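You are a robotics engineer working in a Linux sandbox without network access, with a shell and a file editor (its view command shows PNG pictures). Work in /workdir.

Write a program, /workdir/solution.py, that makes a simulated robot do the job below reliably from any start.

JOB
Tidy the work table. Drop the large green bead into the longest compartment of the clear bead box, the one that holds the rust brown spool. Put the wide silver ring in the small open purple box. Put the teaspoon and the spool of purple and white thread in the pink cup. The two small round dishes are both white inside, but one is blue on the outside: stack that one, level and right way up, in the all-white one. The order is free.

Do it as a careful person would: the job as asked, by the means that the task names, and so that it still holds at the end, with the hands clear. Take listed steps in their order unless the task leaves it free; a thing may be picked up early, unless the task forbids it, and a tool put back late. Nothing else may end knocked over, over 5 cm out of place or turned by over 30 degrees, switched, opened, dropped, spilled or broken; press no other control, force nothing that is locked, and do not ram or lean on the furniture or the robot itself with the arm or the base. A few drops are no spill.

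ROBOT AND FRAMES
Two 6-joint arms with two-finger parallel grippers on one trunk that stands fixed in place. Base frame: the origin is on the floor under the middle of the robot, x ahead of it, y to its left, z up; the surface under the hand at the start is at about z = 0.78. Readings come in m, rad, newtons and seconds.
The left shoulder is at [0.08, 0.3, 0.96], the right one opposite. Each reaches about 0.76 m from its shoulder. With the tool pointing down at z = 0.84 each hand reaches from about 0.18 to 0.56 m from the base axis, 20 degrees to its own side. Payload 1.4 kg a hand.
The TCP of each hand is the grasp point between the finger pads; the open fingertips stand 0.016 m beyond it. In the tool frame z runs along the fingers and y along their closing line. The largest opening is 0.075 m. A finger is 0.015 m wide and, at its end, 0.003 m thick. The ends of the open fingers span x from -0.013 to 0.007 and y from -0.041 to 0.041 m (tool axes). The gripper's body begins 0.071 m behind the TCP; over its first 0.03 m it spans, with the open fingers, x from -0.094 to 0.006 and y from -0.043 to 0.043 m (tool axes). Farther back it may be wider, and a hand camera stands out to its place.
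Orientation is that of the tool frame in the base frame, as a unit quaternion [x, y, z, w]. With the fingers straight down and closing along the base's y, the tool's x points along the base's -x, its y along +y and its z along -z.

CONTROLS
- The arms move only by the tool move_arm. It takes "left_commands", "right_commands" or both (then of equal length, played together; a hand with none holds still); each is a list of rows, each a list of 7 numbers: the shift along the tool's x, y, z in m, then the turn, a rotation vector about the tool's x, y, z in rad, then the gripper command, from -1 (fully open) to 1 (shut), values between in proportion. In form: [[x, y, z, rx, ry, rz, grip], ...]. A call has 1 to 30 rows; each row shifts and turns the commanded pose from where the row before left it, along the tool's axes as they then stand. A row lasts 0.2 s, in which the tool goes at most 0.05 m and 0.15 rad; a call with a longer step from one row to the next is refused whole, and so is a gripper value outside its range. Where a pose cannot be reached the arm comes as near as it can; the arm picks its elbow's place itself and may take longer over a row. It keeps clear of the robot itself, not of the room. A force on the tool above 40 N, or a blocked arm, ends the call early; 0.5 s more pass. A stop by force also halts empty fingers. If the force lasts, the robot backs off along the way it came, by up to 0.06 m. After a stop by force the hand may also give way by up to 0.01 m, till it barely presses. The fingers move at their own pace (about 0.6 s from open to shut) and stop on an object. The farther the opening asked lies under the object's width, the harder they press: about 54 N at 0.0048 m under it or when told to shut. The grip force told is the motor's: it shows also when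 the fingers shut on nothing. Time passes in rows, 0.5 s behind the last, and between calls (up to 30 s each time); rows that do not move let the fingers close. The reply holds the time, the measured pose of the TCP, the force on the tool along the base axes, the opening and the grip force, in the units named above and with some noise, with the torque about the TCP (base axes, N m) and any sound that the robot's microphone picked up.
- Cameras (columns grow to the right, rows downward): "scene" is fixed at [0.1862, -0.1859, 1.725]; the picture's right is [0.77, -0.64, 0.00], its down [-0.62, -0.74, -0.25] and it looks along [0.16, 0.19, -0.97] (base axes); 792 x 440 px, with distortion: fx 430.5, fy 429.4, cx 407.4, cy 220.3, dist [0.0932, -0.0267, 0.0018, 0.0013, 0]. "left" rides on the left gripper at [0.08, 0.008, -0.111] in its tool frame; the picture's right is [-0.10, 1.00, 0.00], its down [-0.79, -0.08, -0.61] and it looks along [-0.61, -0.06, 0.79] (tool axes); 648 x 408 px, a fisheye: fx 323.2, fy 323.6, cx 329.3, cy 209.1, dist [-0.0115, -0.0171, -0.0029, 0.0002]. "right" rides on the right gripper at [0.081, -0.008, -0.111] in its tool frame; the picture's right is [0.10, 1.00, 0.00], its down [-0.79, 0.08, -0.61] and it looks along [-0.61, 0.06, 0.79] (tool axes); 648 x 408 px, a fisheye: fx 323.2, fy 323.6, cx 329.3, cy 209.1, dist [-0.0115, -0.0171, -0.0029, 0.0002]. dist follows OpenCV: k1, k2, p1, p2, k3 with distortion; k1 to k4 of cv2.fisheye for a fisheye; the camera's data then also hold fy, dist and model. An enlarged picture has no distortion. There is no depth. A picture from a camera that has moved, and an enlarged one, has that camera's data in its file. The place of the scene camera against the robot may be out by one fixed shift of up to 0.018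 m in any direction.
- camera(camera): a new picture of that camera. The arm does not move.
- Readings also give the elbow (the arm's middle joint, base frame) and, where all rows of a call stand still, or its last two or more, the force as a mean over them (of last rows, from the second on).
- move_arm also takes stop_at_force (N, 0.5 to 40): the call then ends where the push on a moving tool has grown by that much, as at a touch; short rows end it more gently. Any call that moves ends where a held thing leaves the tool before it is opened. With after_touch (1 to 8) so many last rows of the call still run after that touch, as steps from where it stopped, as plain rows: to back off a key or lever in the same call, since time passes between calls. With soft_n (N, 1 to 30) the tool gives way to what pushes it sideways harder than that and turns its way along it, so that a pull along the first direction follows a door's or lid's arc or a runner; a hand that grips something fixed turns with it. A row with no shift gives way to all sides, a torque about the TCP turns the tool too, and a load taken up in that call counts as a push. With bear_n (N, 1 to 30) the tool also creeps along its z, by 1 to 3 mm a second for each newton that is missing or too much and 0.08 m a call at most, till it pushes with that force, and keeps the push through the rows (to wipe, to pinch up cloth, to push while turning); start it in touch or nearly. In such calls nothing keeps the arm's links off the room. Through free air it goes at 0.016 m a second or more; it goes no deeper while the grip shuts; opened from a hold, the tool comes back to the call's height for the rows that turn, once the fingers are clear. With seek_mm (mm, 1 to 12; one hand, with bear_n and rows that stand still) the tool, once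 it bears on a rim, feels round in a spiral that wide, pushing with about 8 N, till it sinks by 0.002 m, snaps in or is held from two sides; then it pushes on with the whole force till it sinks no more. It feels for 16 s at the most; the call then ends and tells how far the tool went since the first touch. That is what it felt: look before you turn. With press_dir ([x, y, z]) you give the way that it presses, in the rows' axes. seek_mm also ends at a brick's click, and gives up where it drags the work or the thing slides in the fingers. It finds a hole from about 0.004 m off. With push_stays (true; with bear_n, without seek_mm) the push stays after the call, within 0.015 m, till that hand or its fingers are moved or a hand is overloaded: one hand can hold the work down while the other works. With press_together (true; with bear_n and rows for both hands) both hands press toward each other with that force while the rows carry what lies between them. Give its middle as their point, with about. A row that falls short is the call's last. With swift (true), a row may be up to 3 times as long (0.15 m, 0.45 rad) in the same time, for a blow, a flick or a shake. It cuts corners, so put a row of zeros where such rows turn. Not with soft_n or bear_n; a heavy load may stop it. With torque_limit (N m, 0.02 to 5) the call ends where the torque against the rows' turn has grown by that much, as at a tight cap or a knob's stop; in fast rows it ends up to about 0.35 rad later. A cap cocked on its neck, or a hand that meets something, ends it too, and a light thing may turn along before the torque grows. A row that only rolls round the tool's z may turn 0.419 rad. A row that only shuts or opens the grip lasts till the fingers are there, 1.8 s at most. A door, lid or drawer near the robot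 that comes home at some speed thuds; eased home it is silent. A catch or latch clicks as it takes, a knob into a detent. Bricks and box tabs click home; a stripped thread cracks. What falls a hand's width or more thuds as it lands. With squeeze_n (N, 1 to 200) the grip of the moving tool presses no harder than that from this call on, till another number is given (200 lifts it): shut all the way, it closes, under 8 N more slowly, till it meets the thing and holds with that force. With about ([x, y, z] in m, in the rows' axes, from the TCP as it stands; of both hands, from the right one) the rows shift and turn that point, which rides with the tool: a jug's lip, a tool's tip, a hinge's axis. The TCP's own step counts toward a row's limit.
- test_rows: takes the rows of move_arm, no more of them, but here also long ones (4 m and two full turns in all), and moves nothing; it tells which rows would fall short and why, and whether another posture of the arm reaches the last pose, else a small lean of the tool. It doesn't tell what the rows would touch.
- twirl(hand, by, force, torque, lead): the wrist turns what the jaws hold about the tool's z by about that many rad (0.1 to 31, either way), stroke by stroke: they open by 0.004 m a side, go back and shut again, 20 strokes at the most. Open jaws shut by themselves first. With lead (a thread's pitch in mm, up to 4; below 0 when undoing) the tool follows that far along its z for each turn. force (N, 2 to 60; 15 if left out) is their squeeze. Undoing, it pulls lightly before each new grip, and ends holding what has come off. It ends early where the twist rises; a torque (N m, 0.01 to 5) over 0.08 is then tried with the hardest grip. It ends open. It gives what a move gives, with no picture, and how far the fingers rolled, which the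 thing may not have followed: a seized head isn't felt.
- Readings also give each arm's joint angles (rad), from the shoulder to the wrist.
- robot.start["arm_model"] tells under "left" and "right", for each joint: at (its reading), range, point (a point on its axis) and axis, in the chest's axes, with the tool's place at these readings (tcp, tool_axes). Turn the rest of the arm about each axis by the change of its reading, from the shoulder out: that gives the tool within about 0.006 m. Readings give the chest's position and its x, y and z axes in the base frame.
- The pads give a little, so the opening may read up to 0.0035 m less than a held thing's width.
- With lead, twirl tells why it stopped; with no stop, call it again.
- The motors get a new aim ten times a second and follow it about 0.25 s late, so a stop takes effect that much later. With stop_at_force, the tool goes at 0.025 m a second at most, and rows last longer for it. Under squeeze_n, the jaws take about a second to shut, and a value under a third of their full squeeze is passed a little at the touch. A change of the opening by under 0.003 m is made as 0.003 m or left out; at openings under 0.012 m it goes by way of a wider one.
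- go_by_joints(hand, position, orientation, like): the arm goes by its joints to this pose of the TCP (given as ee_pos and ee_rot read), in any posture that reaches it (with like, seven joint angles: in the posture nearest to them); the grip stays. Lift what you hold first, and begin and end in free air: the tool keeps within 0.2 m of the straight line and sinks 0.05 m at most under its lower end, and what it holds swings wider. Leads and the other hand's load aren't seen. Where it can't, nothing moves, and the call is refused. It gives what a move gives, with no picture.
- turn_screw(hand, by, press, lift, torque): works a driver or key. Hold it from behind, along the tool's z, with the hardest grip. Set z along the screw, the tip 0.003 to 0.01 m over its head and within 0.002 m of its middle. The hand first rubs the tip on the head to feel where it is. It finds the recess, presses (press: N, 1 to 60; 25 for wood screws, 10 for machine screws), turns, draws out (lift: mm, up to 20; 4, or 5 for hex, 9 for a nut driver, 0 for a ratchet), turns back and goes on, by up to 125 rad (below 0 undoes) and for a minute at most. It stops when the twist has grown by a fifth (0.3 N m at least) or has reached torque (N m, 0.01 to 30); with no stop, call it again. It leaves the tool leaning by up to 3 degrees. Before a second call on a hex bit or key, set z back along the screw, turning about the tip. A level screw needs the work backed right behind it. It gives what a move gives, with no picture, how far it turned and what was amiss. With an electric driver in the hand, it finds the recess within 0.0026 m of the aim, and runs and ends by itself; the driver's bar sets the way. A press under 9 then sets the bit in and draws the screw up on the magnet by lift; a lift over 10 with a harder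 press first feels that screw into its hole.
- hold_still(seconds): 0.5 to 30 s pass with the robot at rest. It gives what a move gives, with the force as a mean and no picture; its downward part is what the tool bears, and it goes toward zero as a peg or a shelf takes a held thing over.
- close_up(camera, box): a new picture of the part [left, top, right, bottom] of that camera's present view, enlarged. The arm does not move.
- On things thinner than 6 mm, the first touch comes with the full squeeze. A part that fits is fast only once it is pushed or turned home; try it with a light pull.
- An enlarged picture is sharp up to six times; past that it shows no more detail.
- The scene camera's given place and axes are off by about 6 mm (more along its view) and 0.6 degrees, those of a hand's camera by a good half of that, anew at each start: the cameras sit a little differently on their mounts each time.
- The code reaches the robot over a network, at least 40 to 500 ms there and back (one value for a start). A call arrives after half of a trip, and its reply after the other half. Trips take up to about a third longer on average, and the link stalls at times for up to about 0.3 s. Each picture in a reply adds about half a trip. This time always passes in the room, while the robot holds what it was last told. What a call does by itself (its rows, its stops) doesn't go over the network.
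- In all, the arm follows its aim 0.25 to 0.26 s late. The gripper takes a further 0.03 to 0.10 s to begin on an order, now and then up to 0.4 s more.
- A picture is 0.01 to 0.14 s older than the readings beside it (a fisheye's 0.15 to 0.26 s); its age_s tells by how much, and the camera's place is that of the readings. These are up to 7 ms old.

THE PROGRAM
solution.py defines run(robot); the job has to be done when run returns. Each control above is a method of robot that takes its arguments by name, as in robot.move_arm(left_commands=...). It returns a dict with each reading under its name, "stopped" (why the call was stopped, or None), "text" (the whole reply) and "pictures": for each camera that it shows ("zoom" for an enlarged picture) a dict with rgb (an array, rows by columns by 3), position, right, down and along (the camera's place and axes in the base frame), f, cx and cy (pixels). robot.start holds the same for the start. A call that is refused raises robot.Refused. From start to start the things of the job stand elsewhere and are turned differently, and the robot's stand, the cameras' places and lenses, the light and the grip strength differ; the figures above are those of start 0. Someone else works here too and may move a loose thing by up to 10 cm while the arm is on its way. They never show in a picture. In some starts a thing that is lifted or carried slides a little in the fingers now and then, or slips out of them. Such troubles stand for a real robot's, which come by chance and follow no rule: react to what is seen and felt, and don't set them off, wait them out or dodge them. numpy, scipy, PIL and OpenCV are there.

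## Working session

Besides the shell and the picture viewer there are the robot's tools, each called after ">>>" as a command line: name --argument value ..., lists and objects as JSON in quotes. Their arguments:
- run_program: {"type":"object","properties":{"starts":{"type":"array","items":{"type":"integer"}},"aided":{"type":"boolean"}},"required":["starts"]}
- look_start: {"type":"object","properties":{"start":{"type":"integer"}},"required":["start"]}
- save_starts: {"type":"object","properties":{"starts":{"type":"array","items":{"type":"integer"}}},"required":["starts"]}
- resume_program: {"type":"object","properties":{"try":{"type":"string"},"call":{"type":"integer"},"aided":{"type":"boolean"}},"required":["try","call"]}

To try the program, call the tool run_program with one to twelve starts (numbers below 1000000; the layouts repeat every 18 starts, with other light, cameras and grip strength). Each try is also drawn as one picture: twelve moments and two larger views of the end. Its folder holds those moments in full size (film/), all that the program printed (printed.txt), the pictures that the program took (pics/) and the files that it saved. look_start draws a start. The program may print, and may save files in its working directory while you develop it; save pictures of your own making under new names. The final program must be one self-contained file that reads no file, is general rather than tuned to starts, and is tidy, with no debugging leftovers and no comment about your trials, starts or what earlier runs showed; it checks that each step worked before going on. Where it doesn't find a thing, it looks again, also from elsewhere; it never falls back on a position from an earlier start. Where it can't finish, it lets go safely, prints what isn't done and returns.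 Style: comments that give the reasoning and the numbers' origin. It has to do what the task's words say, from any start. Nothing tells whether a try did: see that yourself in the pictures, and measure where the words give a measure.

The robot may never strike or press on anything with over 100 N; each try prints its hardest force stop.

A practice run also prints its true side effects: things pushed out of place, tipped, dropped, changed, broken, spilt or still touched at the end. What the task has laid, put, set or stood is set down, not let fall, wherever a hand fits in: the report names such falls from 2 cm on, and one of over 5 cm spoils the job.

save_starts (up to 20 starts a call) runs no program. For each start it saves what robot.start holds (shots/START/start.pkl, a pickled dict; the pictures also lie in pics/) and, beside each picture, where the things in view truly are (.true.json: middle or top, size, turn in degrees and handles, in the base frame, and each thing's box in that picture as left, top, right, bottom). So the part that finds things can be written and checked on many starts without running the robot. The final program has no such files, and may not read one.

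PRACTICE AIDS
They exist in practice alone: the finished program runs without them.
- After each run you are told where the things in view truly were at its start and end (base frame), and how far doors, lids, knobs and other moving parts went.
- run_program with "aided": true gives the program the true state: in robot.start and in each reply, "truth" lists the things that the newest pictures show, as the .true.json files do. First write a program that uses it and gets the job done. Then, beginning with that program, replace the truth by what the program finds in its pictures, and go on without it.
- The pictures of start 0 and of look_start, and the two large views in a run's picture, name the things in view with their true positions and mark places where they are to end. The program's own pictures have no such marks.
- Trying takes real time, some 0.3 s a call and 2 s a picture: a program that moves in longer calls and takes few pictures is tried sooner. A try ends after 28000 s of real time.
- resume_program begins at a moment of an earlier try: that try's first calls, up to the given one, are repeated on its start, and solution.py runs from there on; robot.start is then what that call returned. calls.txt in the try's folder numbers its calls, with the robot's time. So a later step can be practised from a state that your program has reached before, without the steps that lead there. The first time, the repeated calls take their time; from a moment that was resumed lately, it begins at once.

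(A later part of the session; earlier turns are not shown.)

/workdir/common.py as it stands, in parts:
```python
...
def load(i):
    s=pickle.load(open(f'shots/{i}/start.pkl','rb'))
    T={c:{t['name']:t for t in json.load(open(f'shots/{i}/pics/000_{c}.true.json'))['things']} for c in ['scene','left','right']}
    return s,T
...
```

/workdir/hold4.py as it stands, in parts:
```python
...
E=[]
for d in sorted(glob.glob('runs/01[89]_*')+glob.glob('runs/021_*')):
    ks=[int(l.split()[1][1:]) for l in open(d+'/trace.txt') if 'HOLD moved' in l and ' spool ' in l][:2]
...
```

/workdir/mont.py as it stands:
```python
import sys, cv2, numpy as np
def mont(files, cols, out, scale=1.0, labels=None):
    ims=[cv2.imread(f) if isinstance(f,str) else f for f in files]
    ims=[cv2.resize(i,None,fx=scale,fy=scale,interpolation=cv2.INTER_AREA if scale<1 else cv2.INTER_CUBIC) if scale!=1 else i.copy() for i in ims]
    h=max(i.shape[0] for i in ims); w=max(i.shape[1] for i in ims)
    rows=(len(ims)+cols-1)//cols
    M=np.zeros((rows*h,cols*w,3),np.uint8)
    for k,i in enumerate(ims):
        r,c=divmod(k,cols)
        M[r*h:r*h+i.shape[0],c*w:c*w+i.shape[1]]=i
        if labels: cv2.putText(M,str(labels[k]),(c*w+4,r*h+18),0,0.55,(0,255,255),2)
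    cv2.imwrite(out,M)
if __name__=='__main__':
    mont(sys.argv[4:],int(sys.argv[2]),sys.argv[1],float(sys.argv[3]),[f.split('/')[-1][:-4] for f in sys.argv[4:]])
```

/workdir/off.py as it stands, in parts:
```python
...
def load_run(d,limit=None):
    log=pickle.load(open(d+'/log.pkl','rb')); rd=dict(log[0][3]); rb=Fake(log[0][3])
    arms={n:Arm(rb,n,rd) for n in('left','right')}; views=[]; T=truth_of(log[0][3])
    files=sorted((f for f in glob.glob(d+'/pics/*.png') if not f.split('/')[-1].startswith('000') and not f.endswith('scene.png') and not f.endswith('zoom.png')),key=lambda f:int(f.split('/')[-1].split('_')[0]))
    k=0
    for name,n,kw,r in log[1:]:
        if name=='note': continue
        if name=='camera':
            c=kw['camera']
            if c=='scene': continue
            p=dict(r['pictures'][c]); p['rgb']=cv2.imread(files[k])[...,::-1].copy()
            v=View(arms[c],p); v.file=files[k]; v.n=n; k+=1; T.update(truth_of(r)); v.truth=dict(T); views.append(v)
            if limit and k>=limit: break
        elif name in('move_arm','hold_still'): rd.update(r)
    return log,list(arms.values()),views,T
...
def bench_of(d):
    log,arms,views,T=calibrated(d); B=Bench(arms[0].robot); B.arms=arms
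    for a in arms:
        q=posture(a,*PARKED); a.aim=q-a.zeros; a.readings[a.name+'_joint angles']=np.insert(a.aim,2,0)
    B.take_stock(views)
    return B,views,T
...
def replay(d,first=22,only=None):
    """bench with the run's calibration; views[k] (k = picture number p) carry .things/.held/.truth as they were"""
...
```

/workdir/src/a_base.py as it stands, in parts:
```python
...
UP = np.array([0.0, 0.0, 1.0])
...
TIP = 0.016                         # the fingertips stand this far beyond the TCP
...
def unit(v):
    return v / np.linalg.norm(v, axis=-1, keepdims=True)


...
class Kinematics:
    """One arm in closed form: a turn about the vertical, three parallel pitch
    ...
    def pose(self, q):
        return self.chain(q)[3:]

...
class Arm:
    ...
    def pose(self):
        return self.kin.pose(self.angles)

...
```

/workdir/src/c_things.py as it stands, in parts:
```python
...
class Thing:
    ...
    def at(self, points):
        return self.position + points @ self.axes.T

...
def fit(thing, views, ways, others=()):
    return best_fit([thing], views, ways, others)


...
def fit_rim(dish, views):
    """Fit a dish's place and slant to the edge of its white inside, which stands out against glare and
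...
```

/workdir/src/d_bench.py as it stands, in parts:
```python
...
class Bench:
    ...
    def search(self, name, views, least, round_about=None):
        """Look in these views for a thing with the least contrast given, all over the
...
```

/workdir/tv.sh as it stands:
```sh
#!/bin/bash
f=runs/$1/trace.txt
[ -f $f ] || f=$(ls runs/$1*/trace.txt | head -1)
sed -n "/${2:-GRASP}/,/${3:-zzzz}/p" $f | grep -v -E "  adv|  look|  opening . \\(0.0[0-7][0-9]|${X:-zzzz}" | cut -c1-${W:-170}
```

```bash
cd /workdir && for s in 10 3; do W=150 X="PLACE|prospect|opening . .0.02," ./tv.sh 023_start$s; echo; done; for s in 0 7; do W=150 X="PLACE|prospect|opening . .0.02," ./tv.sh 023_start$s DROP; echo; done
```

```text
 48 p22  92.2 GRASP blue dish 4 right [ 0.648 -0.239  0.826] h7 t48 camz+74 cpu0
 52 p23 127.7 follow_up True blue dish [ 0.708 -0.236  0.828] c0.95 s1.00 err(-0.4 -0.6 13.9)
 54 p24 131.5 follow_up True blue dish [ 0.702 -0.236  0.828] c0.86 s0.90 err(-6.1 -1.1 13.9)
 64 p24 147.2   opening r (0.0, 45) 0.0 1.1 [ 0.6458 -0.2401  0.8286]
 64 p24 147.2 SETBACK in take the fingers have not closed on the blue dish
 71 p24 160.0 find_again blue dish
 77 p26 170.0 found True blue dish [ 0.715 -0.235  0.827] c0.91 s1.00 err(-0.0 -0.0 12.5)
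 79 p26 176.8 GRASP blue dish -inf None None cpu0
 79 p26 176.8 SETBACK in take no hand can take the blue dish where it lies
 79 p26 176.8 find_again blue dish
 85 p28 186.8 found True blue dish [ 0.715 -0.235  0.826] c0.93 s1.00 err(0.1 0.1 12.1)
 87 p28 194.0 GRASP blue dish -inf None None cpu0
 87 p28 194.0 SETBACK in take no hand can take the blue dish where it lies
 87 p28 194.0 find_again blue dish
 93 p30 204.0 found True blue dish [ 0.715 -0.235  0.826] c0.94 s1.00 err(-0.0 0.1 12.4)
 95 p30 211.1 GRASP blue dish -inf None None cpu0
 95 p30 211.1 SETBACK in take no hand can take the blue dish where it lies
 95 p30 211.1 find_again blue dish
102 p32 227.4 found True blue dish [ 0.715 -0.235  0.828] c0.93 s1.00 err(-0.1 0.2 13.6)
104 p32 233.4 GRASP blue dish 5 right [ 0.657 -0.223  0.827] h-7 t47 camz+76 cpu0
108 p33 238.5 follow_up True blue dish [ 0.714 -0.235  0.828] c0.90 s1.00 err(-1.1 -0.1 13.6)
112 p35 244.9 follow_up True blue dish [ 0.714 -0.235  0.828] c0.84 s0.90 err(-1.3 -0.4 13.6)
121 p35 258.7   opening r (0.0, 45) 0.0014 59.4 [ 0.661  -0.2241  0.8333]
122 p35 261.5 SETBACK in take the right arm was stopped: stopped in row 7 (right hand): the held thing left the tool; the commanded pose is now the me
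127 p35 270.1 find_again blue dish
133 p37 278.1 found True blue dish [ 0.768 -0.241  0.825] c0.93 s1.00 err(0.1 -0.4 11.5)
135 p37 283.9 GRASP blue dish -inf None None cpu0
135 p37 283.9 SETBACK in take no hand can take the blue dish where it lies
135 p37 283.9 find_again blue dish
141 p39 293.5 found True blue dish [ 0.768 -0.241  0.826] c0.94 s1.00 err(-0.3 0.0 12.1)
143 p39 300.5 GRASP blue dish -inf None None cpu0
143 p39 300.5 SETBACK in take no hand can take the blue dish where it lies
143 p39 300.5 find_again blue dish
149 p41 310.1 found True blue dish [ 0.768 -0.241  0.826] c0.94 s1.00 err(-0.2 0.1 12.2)
151 p41 317.1 GRASP blue dish -inf None None cpu0
151 p41 317.1 SETBACK in take no hand can take the blue dish where it lies
151 p41 317.1 find_again blue dish
157 p43 326.6 found True blue dish [ 0.768 -0.241  0.826] c0.93 s1.00 err(-0.3 -0.0 12.3)
159 p43 333.6 GRASP blue dish 3 right [ 0.71  -0.229  0.826] h-6 t47 camz+77 cpu0
163 p44 339.4 follow_up True blue dish [ 0.768 -0.242  0.826] c0.94 s1.00 err(-0.4 -0.5 12.3)
170 p46 349.5 follow_up True blue dish [ 0.769 -0.243  0.826] c0.89 s0.90 err(1.5 -1.6 12.3)
178 p46 362.3   opening r (0.0, 45) 0.0101 43.6 [ 0.7133 -0.2311  0.8276]
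181 p46 368.2 DROP at 0.07
182 p46 369.4   opening r (0.04,) 0.04 0.1 [ 0.4792 -0.3164  0.8877]
183 p46 371.5   opening r (0.0, 45) 0.0 11.2 [ 0.4806 -0.3163  0.8921]
187 p46 378.4 find_again blue dish
193 p48 387.8 found True blue dish [ 0.542 -0.3    0.822] c0.65 s0.97 err(4.1 2.1 11.5)
195 p48 393.8 GRASP blue dish 11 right [ 0.504 -0.344  0.833] h58 t37 camz+96 cpu0
199 p49 398.5 follow_up True blue dish [ 0.541 -0.3    0.822] c0.79 s0.99 err(3.4 1.6 11.5)
201 p50 402.3 follow_up True blue dish [ 0.541 -0.301  0.822] c0.70 s0.91 err(3.4 1.3 11.5)
205 p50 409.7   opening r (0.0, 45) 0.0101 43.0 [ 0.5037 -0.3453  0.8329]
209 p51 415.8 HOLD moved 5.7 turn 1.1 blue dish [ 0.461 -0.346  0.869] c0.47 s0.00 err(0.4 -0.2 12.2) tilt 2 2
209 p51 415.8 follow_up True white dish [ 0.469 -0.343  0.792] c0.86 s0.96 err(0.5 0.5 0.0)
213 p52 422.1 HOLD moved 1.6 turn 0.4 blue dish [ 0.469 -0.342  0.843] c0.72 s0.00 err(-0.2 0.5 13.0) tilt 1 1
220 p53 432.1 RELEASE blue dish [ 0.471 -0.344  0.82 ] c0.00 s0.00 err(0.1 -1.6 12.7) low0.795 tilt 0
228 p55 443.6 DONE blue dish True blue dish [ 0.475 -0.343  0.814] c0.77 s0.00 err(1.8 -1.1 11.0)

 48 p22  81.0 GRASP blue dish 4 right [ 0.65  -0.254  0.826] h22 t48 camz+74 cpu0
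 52 p23 115.7 follow_up True blue dish [ 0.707 -0.235  0.828] c0.94 s1.00 err(-0.8 0.2 13.7)
 54 p24 118.9 follow_up True blue dish [ 0.704 -0.235  0.828] c0.87 s0.89 err(-4.1 0.1 13.7)
 61 p24 129.1   opening r (0.0, 45) 0.0019 58.9 [ 0.6538 -0.2536  0.8316]
 62 p24 131.4 SETBACK in take the right arm was stopped: stopped in row 7 (right hand): the held thing left the tool; the commanded pose is now the me
 67 p24 138.8 find_again blue dish
 73 p26 146.1 found True blue dish [ 0.711 -0.222  0.827] c0.94 s1.00 err(-1.2 -0.9 12.6)
 75 p26 151.2 GRASP blue dish -inf None None cpu0
 75 p26 151.2 SETBACK in take no hand can take the blue dish where it lies
 75 p26 151.2 find_again blue dish
 81 p28 158.2 found True blue dish [ 0.711 -0.222  0.826] c0.94 s1.00 err(-1.0 -0.6 12.4)
 83 p28 163.4 GRASP blue dish -inf None None cpu0
 83 p28 163.4 SETBACK in take no hand can take the blue dish where it lies
 83 p28 163.4 find_again blue dish
 89 p30 170.3 found True blue dish [ 0.711 -0.222  0.827] c0.94 s1.00 err(-1.2 -0.7 12.6)
 91 p30 175.5 GRASP blue dish -inf None None cpu0
 91 p30 175.5 SETBACK in take no hand can take the blue dish where it lies
 91 p30 175.5 find_again blue dish
 97 p32 182.4 found True blue dish [ 0.711 -0.222  0.827] c0.94 s1.00 err(-1.1 -0.8 12.7)
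 99 p32 187.5 GRASP blue dish 3 right [ 0.653 -0.21   0.826] h-7 t47 camz+75 cpu0
103 p33 192.2 follow_up True blue dish [ 0.711 -0.222  0.827] c0.94 s1.00 err(-1.0 -0.8 12.7)
106 p34 196.6 follow_up True blue dish [ 0.707 -0.22   0.827] c0.87 s0.89 err(-5.0 0.9 12.7)
112 p34 206.1   opening r (0.0, 45) 0.0019 59.0 [ 0.6523 -0.2088  0.8304]
115 p34 211.2 SETBACK in travel the right arm was stopped: stopped in row 8 (right hand): the held thing left the tool; the commanded pose is now the 
119 p34 216.5 find_again blue dish
125 p36 225.1 found True blue dish [ 0.661 -0.296  0.826] c0.93 s1.00 err(-0.6 0.3 12.0)
127 p36 231.3 GRASP blue dish 1 right [ 0.609 -0.322  0.824] h22 t48 camz+73 cpu0
131 p37 237.7 follow_up True blue dish [ 0.662 -0.294  0.826] c0.92 s1.00 err(0.4 1.6 12.0)
135 p38 242.9 follow_up True blue dish [ 0.663 -0.295  0.826] c0.64 s0.94 err(0.9 1.5 12.0)
141 p38 251.9   opening r (0.0, 45) 0.0114 38.7 [ 0.6126 -0.3208  0.8253]
145 p39 260.7 HOLD moved 9.3 turn 4.4 blue dish [ 0.454 -0.383  0.866] c0.75 s0.00 err(0.6 -1.2 12.3) tilt 6 6
145 p39 260.7 follow_up True white dish [ 0.447 -0.39   0.792] c0.82 s0.89 err(-0.8 -0.1 0.0)
149 p40 266.5 HOLD moved 1.7 turn 0.4 blue dish [ 0.448 -0.391  0.844] c0.73 s0.00 err(1.5 -0.8 12.0) tilt 1 1
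156 p41 275.2 RELEASE blue dish [ 0.447 -0.391  0.82 ] c0.00 s0.00 err(2.0 -0.6 11.4) low0.796 tilt 1
164 p43 285.5 DONE blue dish True blue dish [ 0.446 -0.393  0.815] c0.88 s0.00 err(0.7 -0.1 11.5)

 64 p24 134.1 DROP at 0.04
 65 p24 135.1   opening r (0.04,) 0.0395 0.1 [ 0.363  -0.2166  0.8845]
 66 p24 136.7   opening r (0.0, 45) 0.0 0.0 [ 0.3627 -0.2156  0.8846]
 70 p24 142.2 find_again blue dish
 76 p26 148.6 found True blue dish [ 0.435 -0.173  0.808] c0.64 s0.89 err(2.5 0.2 12.3)
 78 p26 152.5 GRASP blue dish 11 right [ 0.396 -0.217  0.812] h61 t43 camz+92 cpu0
 82 p27 156.6 follow_up True blue dish [ 0.433 -0.173  0.808] c0.80 s1.00 err(1.0 0.1 12.3)
 85 p28 160.9 follow_up True blue dish [ 0.434 -0.172  0.808] c0.86 s0.92 err(2.1 0.5 12.3)
 89 p28 167.1   opening r (0.0, 45) 0.0109 37.1 [ 0.3964 -0.2161  0.814 ]
 93 p29 171.0 HOLD moved 7.9 turn 4.0 blue dish [ 0.336 -0.169  0.872] c0.72 s0.00 err(0.6 -0.1 13.7) tilt 5 4
 93 p29 171.0 follow_up True white dish [ 0.332 -0.169  0.792] c0.84 s0.99 err(-0.0 0.2 0.0)
 97 p30 176.7 HOLD moved 2.2 turn 0.2 blue dish [ 0.335 -0.167  0.843] c0.72 s0.00 err(-0.2 1.5 12.7) tilt 0 1
103 p31 183.7 RELEASE blue dish [ 0.333 -0.168  0.82 ] c0.00 s0.00 err(1.1 0.3 12.9) low0.795 tilt 1
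111 p33 193.9 DONE blue dish True blue dish [ 0.331 -0.172  0.815] c0.83 s0.00 err(0.9 0.5 11.9)

 64 p24 141.7 DROP at 0.07
 65 p24 142.8   opening r (0.04,) 0.04 0.1 [ 0.5022 -0.1989  0.8887]
 66 p24 144.7   opening r (0.0, 45) 0.0 0.1 [ 0.5043 -0.1991  0.8952]
 70 p24 151.6 find_again blue dish
 76 p26 160.9 found True blue dish [ 0.574 -0.166  0.808] c0.80 s1.00 err(-0.0 1.5 12.2)
 78 p26 168.3 GRASP blue dish 11 left [ 0.535 -0.121  0.807] h-51 t47 camz+64 cpu0
 82 p27 175.9 follow_up True blue dish [ 0.574 -0.165  0.808] c0.82 s0.97 err(-0.1 1.9 12.2)
 85 p28 180.6 follow_up True blue dish [ 0.575 -0.164  0.808] c0.79 s0.90 err(0.6 2.8 12.2)
 93 p28 193.1   opening l (0.0, 45) 0.0115 40.5 [ 0.5357 -0.1208  0.8072]
 97 p29 197.4 HOLD unseen blue dish
 97 p29 197.4 follow_up True white dish [ 0.495 -0.233  0.792] c0.77 s0.85 err(-0.6 0.4 0.0)
102 p30 204.9 HOLD unseen blue dish
109 p31 214.5 RELEASE blue dish [ 0.496 -0.234  0.821] c0.00 s0.00 err(-2.6 0.3 13.5) low0.797 tilt 2
117 p33 227.5 DONE blue dish True blue dish [ 0.498 -0.237  0.815] c0.86 s0.00 err(-0.3 -0.9 11.6)
```

```bash
cd /workdir && for f in runs/0*/trace.txt; do awk -v F=$f '/follow_up .* blue dish/{e=$0} /GRASP blue/{g=$0} /opening . \(0.0, 45\)/{ if (!drop) {o=$0; getline; while ($0 ~ /  adv|  look|PLACE/) getline; sub(/.*err/,"",e); sub(/.*45\)/,"",o); sub(/.*dish [-0-9]+/,"",g); sub(/camz.*/,"",g); print substr(F,6,12), g, e, o, ($0 ~ /SETBACK/ ? "LOST" : "")}; drop=0} /DROP/{drop=1}' $f; done | cut -c1-150
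```

```text
008_start0/t 113 p32 216.2 GRASP blue dish right [ 0.6   -0.139  0.829] h7 t48  (-3.7 1.4 13.9)  0.011 35.9 [ 0.5985 -0.1376  0.8294] LOST
009_start0/t 110 p32 216.3 GRASP blue dish left [ 0.62  -0.092  0.829] h-44 t48  (3.7 -6.6 14.1)  0.0099 40.8 [ 0.6247 -0.0984  0.8299] 
010_start12/ 127 p34 231.9 GRASP blue dish right [ 0.553 -0.204  0.829] h22 t48  (0.3 0.5 13.5)  0.0099 43.5 [ 0.556  -0.2028  0.8281] 
010_start16/ 118 p34 231.2 GRASP blue dish right [ 0.552 -0.253  0.83 ] h22 t48  (-1.2 -3.5 14.5)  0.0018 52.3 [ 0.5554 -0.2561  0.8319] LOST
010_start16/ 141 p38 270.9 GRASP blue dish right [ 0.556 -0.232  0.83 ] h0 t48  (-2.1 0.4 14.5)  0.0018 51.8 [ 0.558  -0.2309  0.8314] 
010_start2/t 212 p75 455.9 GRASP blue dish right [ 0.705 -0.174  0.828] h-7 t48  (0.7 1.9 13.2)  0.0096 45.2 [ 0.7036 -0.1729  0.8288] 
010_start7/t 256 p62 534.8 GRASP blue dish right [ 0.703 -0.102  0.828] h22 t48  (1.7 1.1 12.4)  0.0001 0.1 [ 0.7064 -0.1038  0.8374] LOST
010_start7/t 281 p66 585.2 GRASP blue dish right [ 0.672 -0.113  0.828] h22 t48  (1.5 -0.4 12.4)  0.0 39.1 [ 0.674  -0.1168  0.8291] LOST
010_start7/t 306 p70 633.9 GRASP blue dish right [ 0.67  -0.111  0.828] h15 t47  (0.0 -0.4 12.4)  0.0109 44.4 [ 0.6703 -0.1146  0.8275] 
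010_start7/t 366 p85 746.9 GRASP blue dish left [0.767 0.4   0.809] h22 t48  (321.5 654.2 5.0)  0.0 0.0 [0.7741 0.3961 0.8114] LOST
013_start12/  right [ 0.553 -0.204  0.829] h22 t48  (-1.5 -0.8 13.9)  0.0099 42.6 [ 0.5535 -0.2033  0.829 ] 
013_start16/  right [ 0.56  -0.224  0.828] h-7 t48  (-1.9 -0.0 13.2)  0.0101 39.7 [ 0.5595 -0.2218  0.8297] 
013_start2/t  right [ 0.705 -0.173  0.828] h-7 t48  (2.1 1.1 12.9)  0.0098 44.7 [ 0.7048 -0.1737  0.829 ] 
013_start7/t  right [ 0.703 -0.102  0.827] h22 t48  (0.5 0.4 12.3)  0.0104 42.6 [ 0.7117 -0.1007  0.8266] LOST
013_start7/t  right [ 0.661 -0.139  0.827] h22 t48  (-1.1 1.0 12.3)  0.0105 42.4 [ 0.6621 -0.139   0.8288] 
018_start11/  right [ 0.598 -0.139  0.826] h0 t48  (-0.9 0.3 12.9)  0.0114 41.2 [ 0.6003 -0.1385  0.8261] 
018_start13/  right [ 0.702 -0.181  0.825] h0 t48  (0.2 -0.1 12.0)  0.0108 41.5 [ 0.6998 -0.1804  0.825 ] LOST
018_start13/  right [ 0.65  -0.245  0.825] h7 t48  (3.7 -0.9 12.0)  0.0114 39.0 [ 0.6509 -0.2464  0.8261] 
018_start2/t  right [ 0.703 -0.196  0.825] h7 t48  (5.0 0.7 12.5)  0.0112 38.6 [ 0.7054 -0.1935  0.8284] 
018_start5/t  right [ 0.649 -0.137  0.826] h7 t48  (-1.9 1.7 13.1)  0.0113 36.9 [ 0.6471 -0.1364  0.826 ] 
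018_start7/t  right [ 0.701 -0.104  0.825] h22 t48  (0.5 -0.6 12.4)  0.0113 42.1 [ 0.7032 -0.1052  0.8252] 
018_start8/t  right [ 0.651 -0.216  0.827] h-22 t48  (-0.0 -0.9 14.0)  0.0099 40.8 [ 0.6541 -0.2175  0.8282] 
019_start0/t  right [ 0.602 -0.154  0.825] h22 t48  (1.0 0.3 12.8)  0.0104 39.6 [ 0.6055 -0.1534  0.8278] 
019_start1/t  right [ 0.601 -0.197  0.826] h15 t47  (-3.0 -1.5 13.3)  0.0097 45.8 [ 0.5994 -0.1966  0.8273] 
019_start13/  right [ 0.703 -0.196  0.825] h7 t48  (3.4 0.6 12.1)  0.0111 40.5 [ 0.706  -0.1956  0.8244] 
019_start3/t  right [ 0.65  -0.254  0.826] h22 t48  (-4.6 0.3 13.9)  0.0019 58.7 [ 0.6505 -0.2518  0.8317] 
019_start4/t  right [ 0.603 -0.205  0.826] h22 t48  (0.4 -1.6 13.9)  0.0099 44.1 [ 0.6044 -0.2072  0.8291] 
019_start8/t  right [ 0.648 -0.239  0.827] h0 t48  (-0.6 -1.2 14.5)  0.0112 38.5 [ 0.6504 -0.2396  0.8289] 
021_start10/  right [ 0.648 -0.231  0.826] h0 t48  (0.1 -2.5 13.4)  0.011 40.4 [ 0.6506 -0.2337  0.8276] 
021_start12/  right [ 0.551 -0.205  0.826] h22 t48  (-1.3 -1.0 13.9)  0.0103 43.7 [ 0.5511 -0.2052  0.8258] 
021_start14/  right [ 0.651 -0.196  0.825] h7 t48  (1.9 0.8 12.9)  0.0104 42.5 [ 0.654  -0.1952  0.8267] 
021_start15/  right [ 0.655 -0.195  0.826] h7 t48  (6.3 1.7 13.5)  0.0104 38.2 [ 0.657  -0.1952  0.8278] 
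021_start6/t  right [ 0.598 -0.181  0.825] h0 t48  (-2.0 -0.8 12.5)  0.0111 38.7 [ 0.599  -0.1812  0.8286] 
021_start9/t  right [ 0.654 -0.154  0.826] h22 t48  (2.4 -0.3 13.2)  0.0099 50.1 [ 0.6555 -0.1532  0.8271] 
022_start10/  right [ 0.651 -0.254  0.826] h22 t48  (-3.2 0.4 12.9)  0.0018 60.3 [ 0.6525 -0.2519  0.8314] LOST
022_start10/  right [ 0.656 -0.212  0.826] h-7 t48  (0.6 -0.7 12.9)  0.002 60.4 [ 0.6597 -0.2143  0.8306] LOST
022_start15/  right [ 0.658 -0.202  0.826] h15 t48  (6.4 1.9 13.5)  0.0099 40.7 [ 0.6597 -0.202   0.8277] 
022_start16/  right [ 0.547 -0.239  0.827] h7 t48  (-2.6 1.5 14.2)  0.0109 45.2 [ 0.5478 -0.2377  0.8268] LOST
022_start16/  right [ 0.588 -0.249  0.827] h22 t48  (-2.9 0.3 14.2)  0.0105 37.8 [ 0.5893 -0.2477  0.8271] LOST
022_start16/  right [ 0.487 -0.283  0.827] h22 t48  (-2.8 -0.6 14.2)  0.0112 43.5 [ 0.4886 -0.2849  0.8279] 
022_start17/  right [ 0.701 -0.203  0.825] h22 t48  (0.8 0.6 12.6)  0.0105 39.0 [ 0.7039 -0.2021  0.8256] 
022_start5/t  right [ 0.649 -0.129  0.825] h0 t48  (0.5 1.9 12.5)  0.0105 41.9 [ 0.6514 -0.1282  0.8284] 
022_start9/t  right [ 0.651 -0.139  0.825] h7 t48  (3.8 -0.2 12.9)  0.0112 50.2 [ 0.653 -0.138  0.828] 
023_start0/t  right [ 0.602 -0.154  0.826] h22 t48  (0.3 -0.5 12.9)  0.0106 39.0 [ 0.605  -0.1528  0.8278] 
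023_start0/t  right [ 0.396 -0.217  0.812] h61 t43  (2.1 0.5 12.3)  0.0109 37.1 [ 0.3964 -0.2161  0.814 ] 
023_start10/  right [ 0.648 -0.239  0.826] h7 t48  (-6.1 -1.1 13.9)  0.0 1.1 [ 0.6458 -0.2401  0.8286] LOST
023_start10/  right [ 0.657 -0.223  0.827] h-7 t47  (-1.3 -0.4 13.6)  0.0014 59.4 [ 0.661  -0.2241  0.8333] LOST
023_start10/  right [ 0.71  -0.229  0.826] h-6 t47  (1.5 -1.6 12.3)  0.0101 43.6 [ 0.7133 -0.2311  0.8276] 
023_start10/  right [ 0.504 -0.344  0.833] h58 t37  (3.4 1.3 11.5)  0.0101 43.0 [ 0.5037 -0.3453  0.8329] 
023_start3/t  right [ 0.65  -0.254  0.826] h22 t48  (-4.1 0.1 13.7)  0.0019 58.9 [ 0.6538 -0.2536  0.8316] LOST
023_start3/t  right [ 0.653 -0.21   0.826] h-7 t47  (-5.0 0.9 12.7)  0.0019 59.0 [ 0.6523 -0.2088  0.8304] LOST
023_start3/t  right [ 0.609 -0.322  0.824] h22 t48  (0.9 1.5 12.0)  0.0114 38.7 [ 0.6126 -0.3208  0.8253] 
023_start7/t  right [ 0.699 -0.096  0.825] h15 t47  (1.0 -0.1 12.5)  0.0101 41.6 [ 0.7022 -0.0962  0.8255] 
023_start7/t  left [ 0.535 -0.121  0.807] h-51 t47  (0.6 2.8 12.2)  0.0115 40.5 [ 0.5357 -0.1208  0.8072] 
```

```bash
cd /workdir && cat > t32.py <<'E'
exec(open('off.py').read())
import re,os
for d in sorted(glob.glob('runs/01[89]_*')+glob.glob('runs/02[1-3]_*')):
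    L=open(d+'/trace.txt').read().split('\n'); ev=[]; fu=[]
    for i,l in enumerate(L):
        if 'GRASP blue' in l: fu=[]
        if 'follow_up True blue' in l: fu.append(int(l.split()[1][1:]))
        if '(0.0, 45)' in l and len(fu)>=2 and 'DROP' not in L[i-2]:
            ev.append((fu[0],fu[1],int(l.split()[0]),l.split()[4],float(l.split('45)')[1].split()[0]))); fu=[]
    if not ev: continue
    ks=[k for e in ev for k in e[:2]]
    B,V=replay(d,0,ks); log=pickle.load(open(d+'/log.pkl','rb'))
    for k1,k2,n,h,op in ev:
        v=V[k2]; arm=v.arm
        last=[r for name,m,kw,r in log if name=='move_arm' and m<n][-1]
        q=np.array(last[arm.name+'_joint angles'])[Kinematics.JOINTS]+arm.offsets+v.play
        tcp,axes=arm.kin.pose(q)
        old=v.things['blue dish']; others=[t for nme,t in v.things.items() if nme!='blue dish']
        out=[]
        for th in (fit(old,[v],old.level_ways,others),fit_rim(old,[v]),fit_rim(old,[V[k1]])):
            own=th.own(tcp); rim=th.at(0.0225*UP+0.0535*unit(own*[1,1,0])); r=(rim-tcp)@axes
            out.append('depth %4.1f side %4.1f c%.2f'%(1000*(TIP-r[2]),1000*r[1]*np.sign(axes[2,1]),th.contrast))
        print(d[5:].ljust(12),'%.4f'%op,' | '.join(out),'play',(1000*np.abs(v.play).max()).round(0),flush=True)
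E
python3 t32.py
```

```text
018_start11  0.0114 depth 12.3 side  3.9 c0.86 | depth 13.2 side  2.8 c0.89 | depth 12.8 side  2.5 c0.96 play 18.0
018_start13  0.0108 depth 11.5 side  3.2 c0.89 | depth  9.0 side  2.7 c0.87 | depth 10.6 side  4.0 c0.95 play 9.0
018_start13  0.0114 depth 12.1 side  2.1 c0.86 | depth 12.3 side  1.2 c0.88 | depth 11.3 side  1.9 c1.00 play 10.0
018_start2   0.0112 depth 12.2 side  3.6 c0.90 | depth 13.5 side  2.1 c0.90 | depth 13.2 side  2.1 c1.00 play 8.0
018_start5   0.0113 depth 11.6 side  4.2 c0.88 | depth 11.0 side  3.0 c0.88 | depth 12.3 side  4.5 c0.98 play 5.0
018_start7   0.0113 depth 11.4 side  3.1 c0.89 | depth 14.3 side  1.4 c0.88 | depth 14.5 side  1.4 c0.99 play 6.0
018_start8   0.0099 depth 11.9 side  1.8 c0.80 | depth 11.4 side  1.0 c0.86 | depth 12.1 side  0.9 c1.00 play 8.0
019_start0   0.0104 depth 11.9 side  2.5 c0.92 | depth 14.9 side  0.5 c0.88 | depth 14.6 side  0.7 c1.00 play 5.0
019_start1   0.0097 depth 12.7 side  4.8 c0.88 | depth 10.2 side  3.6 c0.86 | depth 12.6 side  5.7 c0.96 play 7.0
019_start13  0.0111 depth 13.0 side  2.9 c0.90 | depth 13.2 side  2.0 c0.88 | depth 13.0 side  2.1 c0.98 play 12.0
019_start3   0.0019 depth 11.1 side  4.3 c0.86 | depth  7.5 side  3.3 c0.85 | depth 10.1 side  5.4 c0.97 play 6.0
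019_start4   0.0099 depth 11.0 side  2.3 c0.89 | depth 12.7 side  0.6 c0.87 | depth 12.5 side  0.9 c0.97 play 13.0
019_start8   0.0112 depth 11.7 side  4.7 c0.89 | depth 10.7 side  3.5 c0.87 | depth 10.6 side  3.6 c1.00 play 8.0
021_start10  0.0110 depth 11.2 side  4.1 c0.89 | depth  9.5 side  3.3 c0.87 | depth 12.4 side  2.9 c1.00 play 0.0
021_start12  0.0103 depth 11.6 side  4.6 c0.92 | depth 12.7 side  2.8 c0.89 | depth 13.3 side  3.1 c0.98 play 13.0
021_start14  0.0104 depth 12.6 side  4.2 c0.92 | depth 14.4 side  2.6 c0.91 | depth 13.2 side  2.6 c1.00 play 8.0
021_start15  0.0104 depth 11.1 side  4.6 c0.88 | depth 11.6 side  3.5 c0.91 | depth 10.1 side  3.0 c0.96 play 13.0
021_start6   0.0111 depth 10.9 side  2.6 c0.82 | depth 11.7 side  2.0 c0.87 | depth 12.1 side  2.8 c1.00 play 5.0
021_start9   0.0099 depth 11.9 side  3.4 c0.89 | depth 13.8 side  2.2 c0.89 | depth 12.5 side  2.6 c0.98 play 10.0
022_start10  0.0018 depth 11.1 side  3.4 c0.88 | depth  9.2 side  2.2 c0.87 | depth 10.6 side  4.3 c0.96 play 9.0
022_start10  0.0020 depth 12.0 side  4.8 c0.83 | depth 11.6 side  4.1 c0.88 | depth 13.9 side  3.8 c0.96 play 0.0
022_start15  0.0099 depth 10.9 side  3.8 c0.90 | depth 11.3 side  2.8 c0.90 | depth 10.3 side  2.3 c0.98 play 11.0
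022_start16  0.0109 depth 12.1 side  5.1 c0.81 | depth  8.2 side  4.9 c0.88 | depth 11.7 side  4.5 c1.00 play 0.0
022_start16  0.0105 depth 12.0 side  5.0 c0.76 | depth 12.3 side  3.8 c0.84 | depth 11.5 side  3.8 c0.99 play 9.0
022_start16  0.0112 depth 11.8 side  2.9 c0.74 | depth 11.8 side  1.8 c0.87 | depth  9.3 side  2.5 c0.98 play 13.0
022_start17  0.0105 depth 12.6 side  2.0 c0.90 | depth 15.4 side  0.2 c0.87 | depth 15.3 side  0.2 c1.00 play 4.0
022_start5   0.0105 depth 11.2 side  2.8 c0.89 | depth 12.5 side  1.6 c0.88 | depth 14.2 side  2.0 c1.00 play 0.0
022_start9   0.0112 depth 10.6 side  3.3 c0.93 | depth 13.0 side  2.2 c0.87 | depth 13.2 side  1.8 c1.00 play 14.0
023_start0   0.0106 depth 12.1 side  4.9 c0.93 | depth 14.3 side  3.3 c0.89 | depth 14.3 side  3.6 c1.00 play 5.0
023_start0   0.0109 depth 11.1 side  4.3 c0.86 | depth 11.1 side  5.4 c0.87 | depth  9.9 side  4.1 c0.88 play 5.0
023_start10  0.0000 depth 12.4 side  2.3 c0.86 | depth  7.4 side  1.7 c0.86 | depth  8.2 side  4.8 c0.99 play 7.0
023_start10  0.0014 depth 11.1 side  2.9 c0.84 | depth  8.8 side  2.3 c0.88 | depth 10.8 side  2.1 c0.98 play 0.0
023_start10  0.0101 depth 11.9 side  2.0 c0.89 | depth 11.8 side  0.6 c0.86 | depth 11.3 side -0.7 c0.97 play 0.0
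023_start10  0.0101 depth 11.5 side  3.6 c0.70 | depth 10.8 side  3.8 c0.85 | depth 11.0 side  3.0 c0.83 play 17.0
023_start3   0.0019 depth 12.4 side  2.4 c0.87 | depth 10.0 side  1.6 c0.85 | depth 11.7 side  3.0 c0.97 play 6.0
023_start3   0.0019 depth 11.3 side  3.4 c0.87 | depth  6.4 side  3.4 c0.86 | depth  9.4 side  5.4 c0.96 play 7.0
023_start3   0.0114 depth 12.7 side  3.7 c0.64 | depth 15.5 side  1.8 c0.82 | depth 14.7 side  2.2 c0.97 play 8.0
023_start7   0.0101 depth 12.0 side  4.6 c0.92 | depth 15.9 side  2.6 c0.88 | depth 15.8 side  2.5 c0.99 play 8.0
023_start7   0.0115 depth 12.0 side  2.1 c0.79 | depth 12.0 side  2.6 c0.70 | depth 12.1 side  2.3 c0.85 play 5.0
```

```bash
cd /workdir && cat > t33.py <<'E'
import glob,re,collections,sys
R=collections.defaultdict(list)
for d in sorted(x for p in sys.argv[1:] for x in glob.glob('runs/'+p+'*')):
    try: L=open(d+'/trace.txt').read().split('\n')
    except: continue
    cur=None
    for l in L:
        m=re.search(r'GRASP (.*?) -?\d+ (left|right) \[(.*?)\] (h\S+ t\S+)',l)
        if m: name=m.group(1); g=m.group(4); z=float(m.group(3).split()[2]); cur=None
        m=re.search(r'opening . \(0.0, \d+\) (\S+) (\S+) \[(.*)\]',l)
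        if m and cur is None: cur=[d[5:],g,float(m.group(1)),float(m.group(2)),round(1000*(float(m.group(3).split()[2])-z),1),float(l.split()[2]),'']; R[name].append(cur)
        if cur and not cur[-1]:
            if 'SETBACK' in l: cur[-1]='LOST after %.0fs %s'%(float(l.split()[2])-cur[5],l.split('SETBACK in ')[1][:8])
            if 'RELEASE' in l or 'DROP' in l: cur[-1]='ok'
for n,r in R.items():
    if n=='blue dish' and len(sys.argv)>2: continue
    ok=[x for x in r if x[-1]=='ok']
    print(n,len(r),'ok openings',min(x[2] for x in ok),max(x[2] for x in ok),'force',min(x[3] for x in ok),max(x[3] for x in ok),'dz',min(x[4] for x in ok),max(x[4] for x in ok))
    for x in r:
        if x[-1]!='ok': print('   ',x)
E
python3 t33.py 018 019 021 022
```

```text
bead 36 ok openings 0.0168 0.0175 force 20.1 24.1 dz -1.7 3.1
    ['018_start5', 'h-59 t23', 0.0172, 21.6, 0.1, 123.8, 'LOST after 49s close_in']
    ['018_start5', 'h-59 t23', 0.0172, 22.4, -0.4, 231.0, 'LOST after 48s close_in']
    ['018_start5', 'h0 t0', 0.0172, 21.4, -0.9, 374.9, 'LOST after 49s close_in']
    ['018_start5', 'h0 t0', 0.0172, 20.8, -0.4, 485.1, 'LOST after 52s close_in']
    ['018_start5', 'h0 t0', 0.0172, 20.7, -0.1, 841.2, 'LOST after 324s put the ']
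    ['018_start5', 'h0 t0', 0.0172, 21.4, -0.7, 1226.5, 'LOST after 307s put the ']
    ['021_start9', 'h0 t0', 0.0173, 23.0, -1.1, 137.5, 'LOST after 36s close_in']
    ['021_start9', 'h0 t12', 0.0173, 22.4, -0.3, 239.3, 'LOST after 36s close_in']
    ['021_start9', 'h14 t12', 0.017, 22.7, 0.6, 340.0, 'LOST after 36s close_in']
    ['021_start9', 'h-14 t12', 0.017, 22.7, -0.6, 437.6, 'LOST after 36s close_in']
    ['021_start9', 'h0 t0', 0.0195, 24.9, 0.6, 835.3, 'LOST after 36s close_in']
    ['021_start9', 'h0 t0', 0.0192, 24.2, -0.7, 938.3, 'LOST after 36s close_in']
    ['021_start9', 'h0 t0', 0.0211, 21.5, 0.0, 1040.5, 'LOST after 0s take the']
ring 24 ok openings 0.0268 0.0282 force 20.1 26.9 dz -0.1 1.5
    ['021_start15', 'h0 t0', 0.0269, 25.2, 1.2, 188.2, 'LOST after 20s advance ']
spool 28 ok openings 0.0376 0.0382 force 20.5 25.1 dz -2.7 0.2
    ['018_start2', 'h78 t19', 0.0378, 23.0, -0.1, 370.6, 'LOST after 3s take the']
    ['019_start1', 'h-94 t34', 0.0377, 21.6, -0.7, 327.8, 'LOST after 3s take the']
    ['019_start1', 'h84 t34', 0.038, 22.0, -1.8, 372.1, 'LOST after 2s take the']
    ['022_start10', 'h-14 t33', 0.038, 21.0, -0.5, 482.5, 'LOST after 3s take the']
spoon 28 ok openings 0.0059 0.007 force 21.1 48.8 dz -0.4 3.7
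    ['018_start7', 'h94 t7', 0.0063, 42.7, 2.5, 371.4, 'LOST after 5s travel t']
    ['019_start1', 'h0 t0', 0.0063, 32.4, 1.2, 486.9, 'LOST after 22s advance ']
    ['019_start3', 'h-87 t9', 0.0016, 58.7, 1.3, 369.1, 'LOST after 0s take the']
    ['019_start3', 'h-110 t9', 0.0062, 41.0, 2.6, 415.5, 'LOST after 3s take the']
    ['021_start15', 'h-89 t14', 0.0069, 43.5, 1.7, 408.9, 'LOST after 5s travel t']
```

```bash
cd /workdir && cat > t34.py <<'E'
import pickle,glob,sys,numpy as np
for d in sorted(x for p in sys.argv[1:] for x in glob.glob('runs/'+p+'*')):
    try: log=pickle.load(open(d+'/log.pkl','rb'))
    except: continue
    M=[l for l in log if l[0]=='move_arm']
    for i,(name,n,kw,r) in enumerate(M):
        if r.get('stopped') and 'left the tool' in r['stopped']:
            h='left' if 'left_commands' in kw else 'right'
            p=M[i-1][3]; nx=M[i+1][3]
            snd=[l for l in r['text'].split('\n') if 'sound' in l.lower() or 'thud' in l]
            print(d[5:].ljust(12),n,h[0],r['stopped'][8:16],'of',len(kw[h+'_commands']),'open %.4f>%.4f>%.4f'%(p[h+'_opening'],r[h+'_opening'],nx[h+'_opening']),'F %.0f>%.0f'%(p[h+'_grip_force'],r[h+'_grip_force']),'z %.3f>%.3f'%(p[h+'_ee_pos'][2],r[h+'_ee_pos'][2]),snd)
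E
python3 t34.py 018 019 021 022 023
```

```text
018_start13  137 r in row 6 of 13 open 0.0108>0.0000>0.0000 F 41>35 z 0.843>0.893 []
018_start2   215 r in row 6 of 9 open 0.0378>0.0000>0.0000 F 23>31 z 0.803>0.845 []
018_start7   208 l in row 4 of 18 open 0.0063>0.0000>0.0000 F 43>39 z 0.843>0.903 []
019_start1   187 l in row 7 of 9 open 0.0377>0.0100>0.0000 F 22>0 z 0.806>0.859 []
019_start1   212 r in row 8 of 8 open 0.0380>0.0180>0.0000 F 22>0 z 0.802>0.863 []
019_start3   248 l in row 9 of 9 open 0.0062>0.0000>0.0000 F 41>0 z 0.799>0.841 []
021_start15  108 l in row 6 of 7 open 0.0269>0.0000>0.0000 F 26>0 z 0.878>0.837 []
021_start15  239 l in row 5 of 30 open 0.0069>0.0000>0.0000 F 43>40 z 0.851>0.894 []
022_start10  142 r in row 7 of 7 open 0.0018>0.0000>0.0000 F 60>46 z 0.827>0.863 []
022_start10  194 r in row 1 of 12 open 0.0018>0.0000>0.0000 F 60>47 z 0.851>0.883 []
022_start10  246 l in row 8 of 9 open 0.0380>0.0142>0.0000 F 21>0 z 0.804>0.861 []
022_start16  142 r in row 4 of 25 open 0.0109>0.0000>0.0000 F 45>40 z 0.871>0.955 []
022_start16  170 r in row 7 of 24 open 0.0105>0.0000>0.0000 F 38>38 z 0.869>0.963 []
023_start10  122 r in row 7 of 7 open 0.0014>0.0000>0.0000 F 59>46 z 0.830>0.848 []
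023_start3   62 r in row 7 of 7 open 0.0019>0.0000>0.0000 F 59>46 z 0.832>0.867 []
023_start3   115 r in row 8 of 14 open 0.0018>0.0000>0.0000 F 59>45 z 0.851>0.916 []
```

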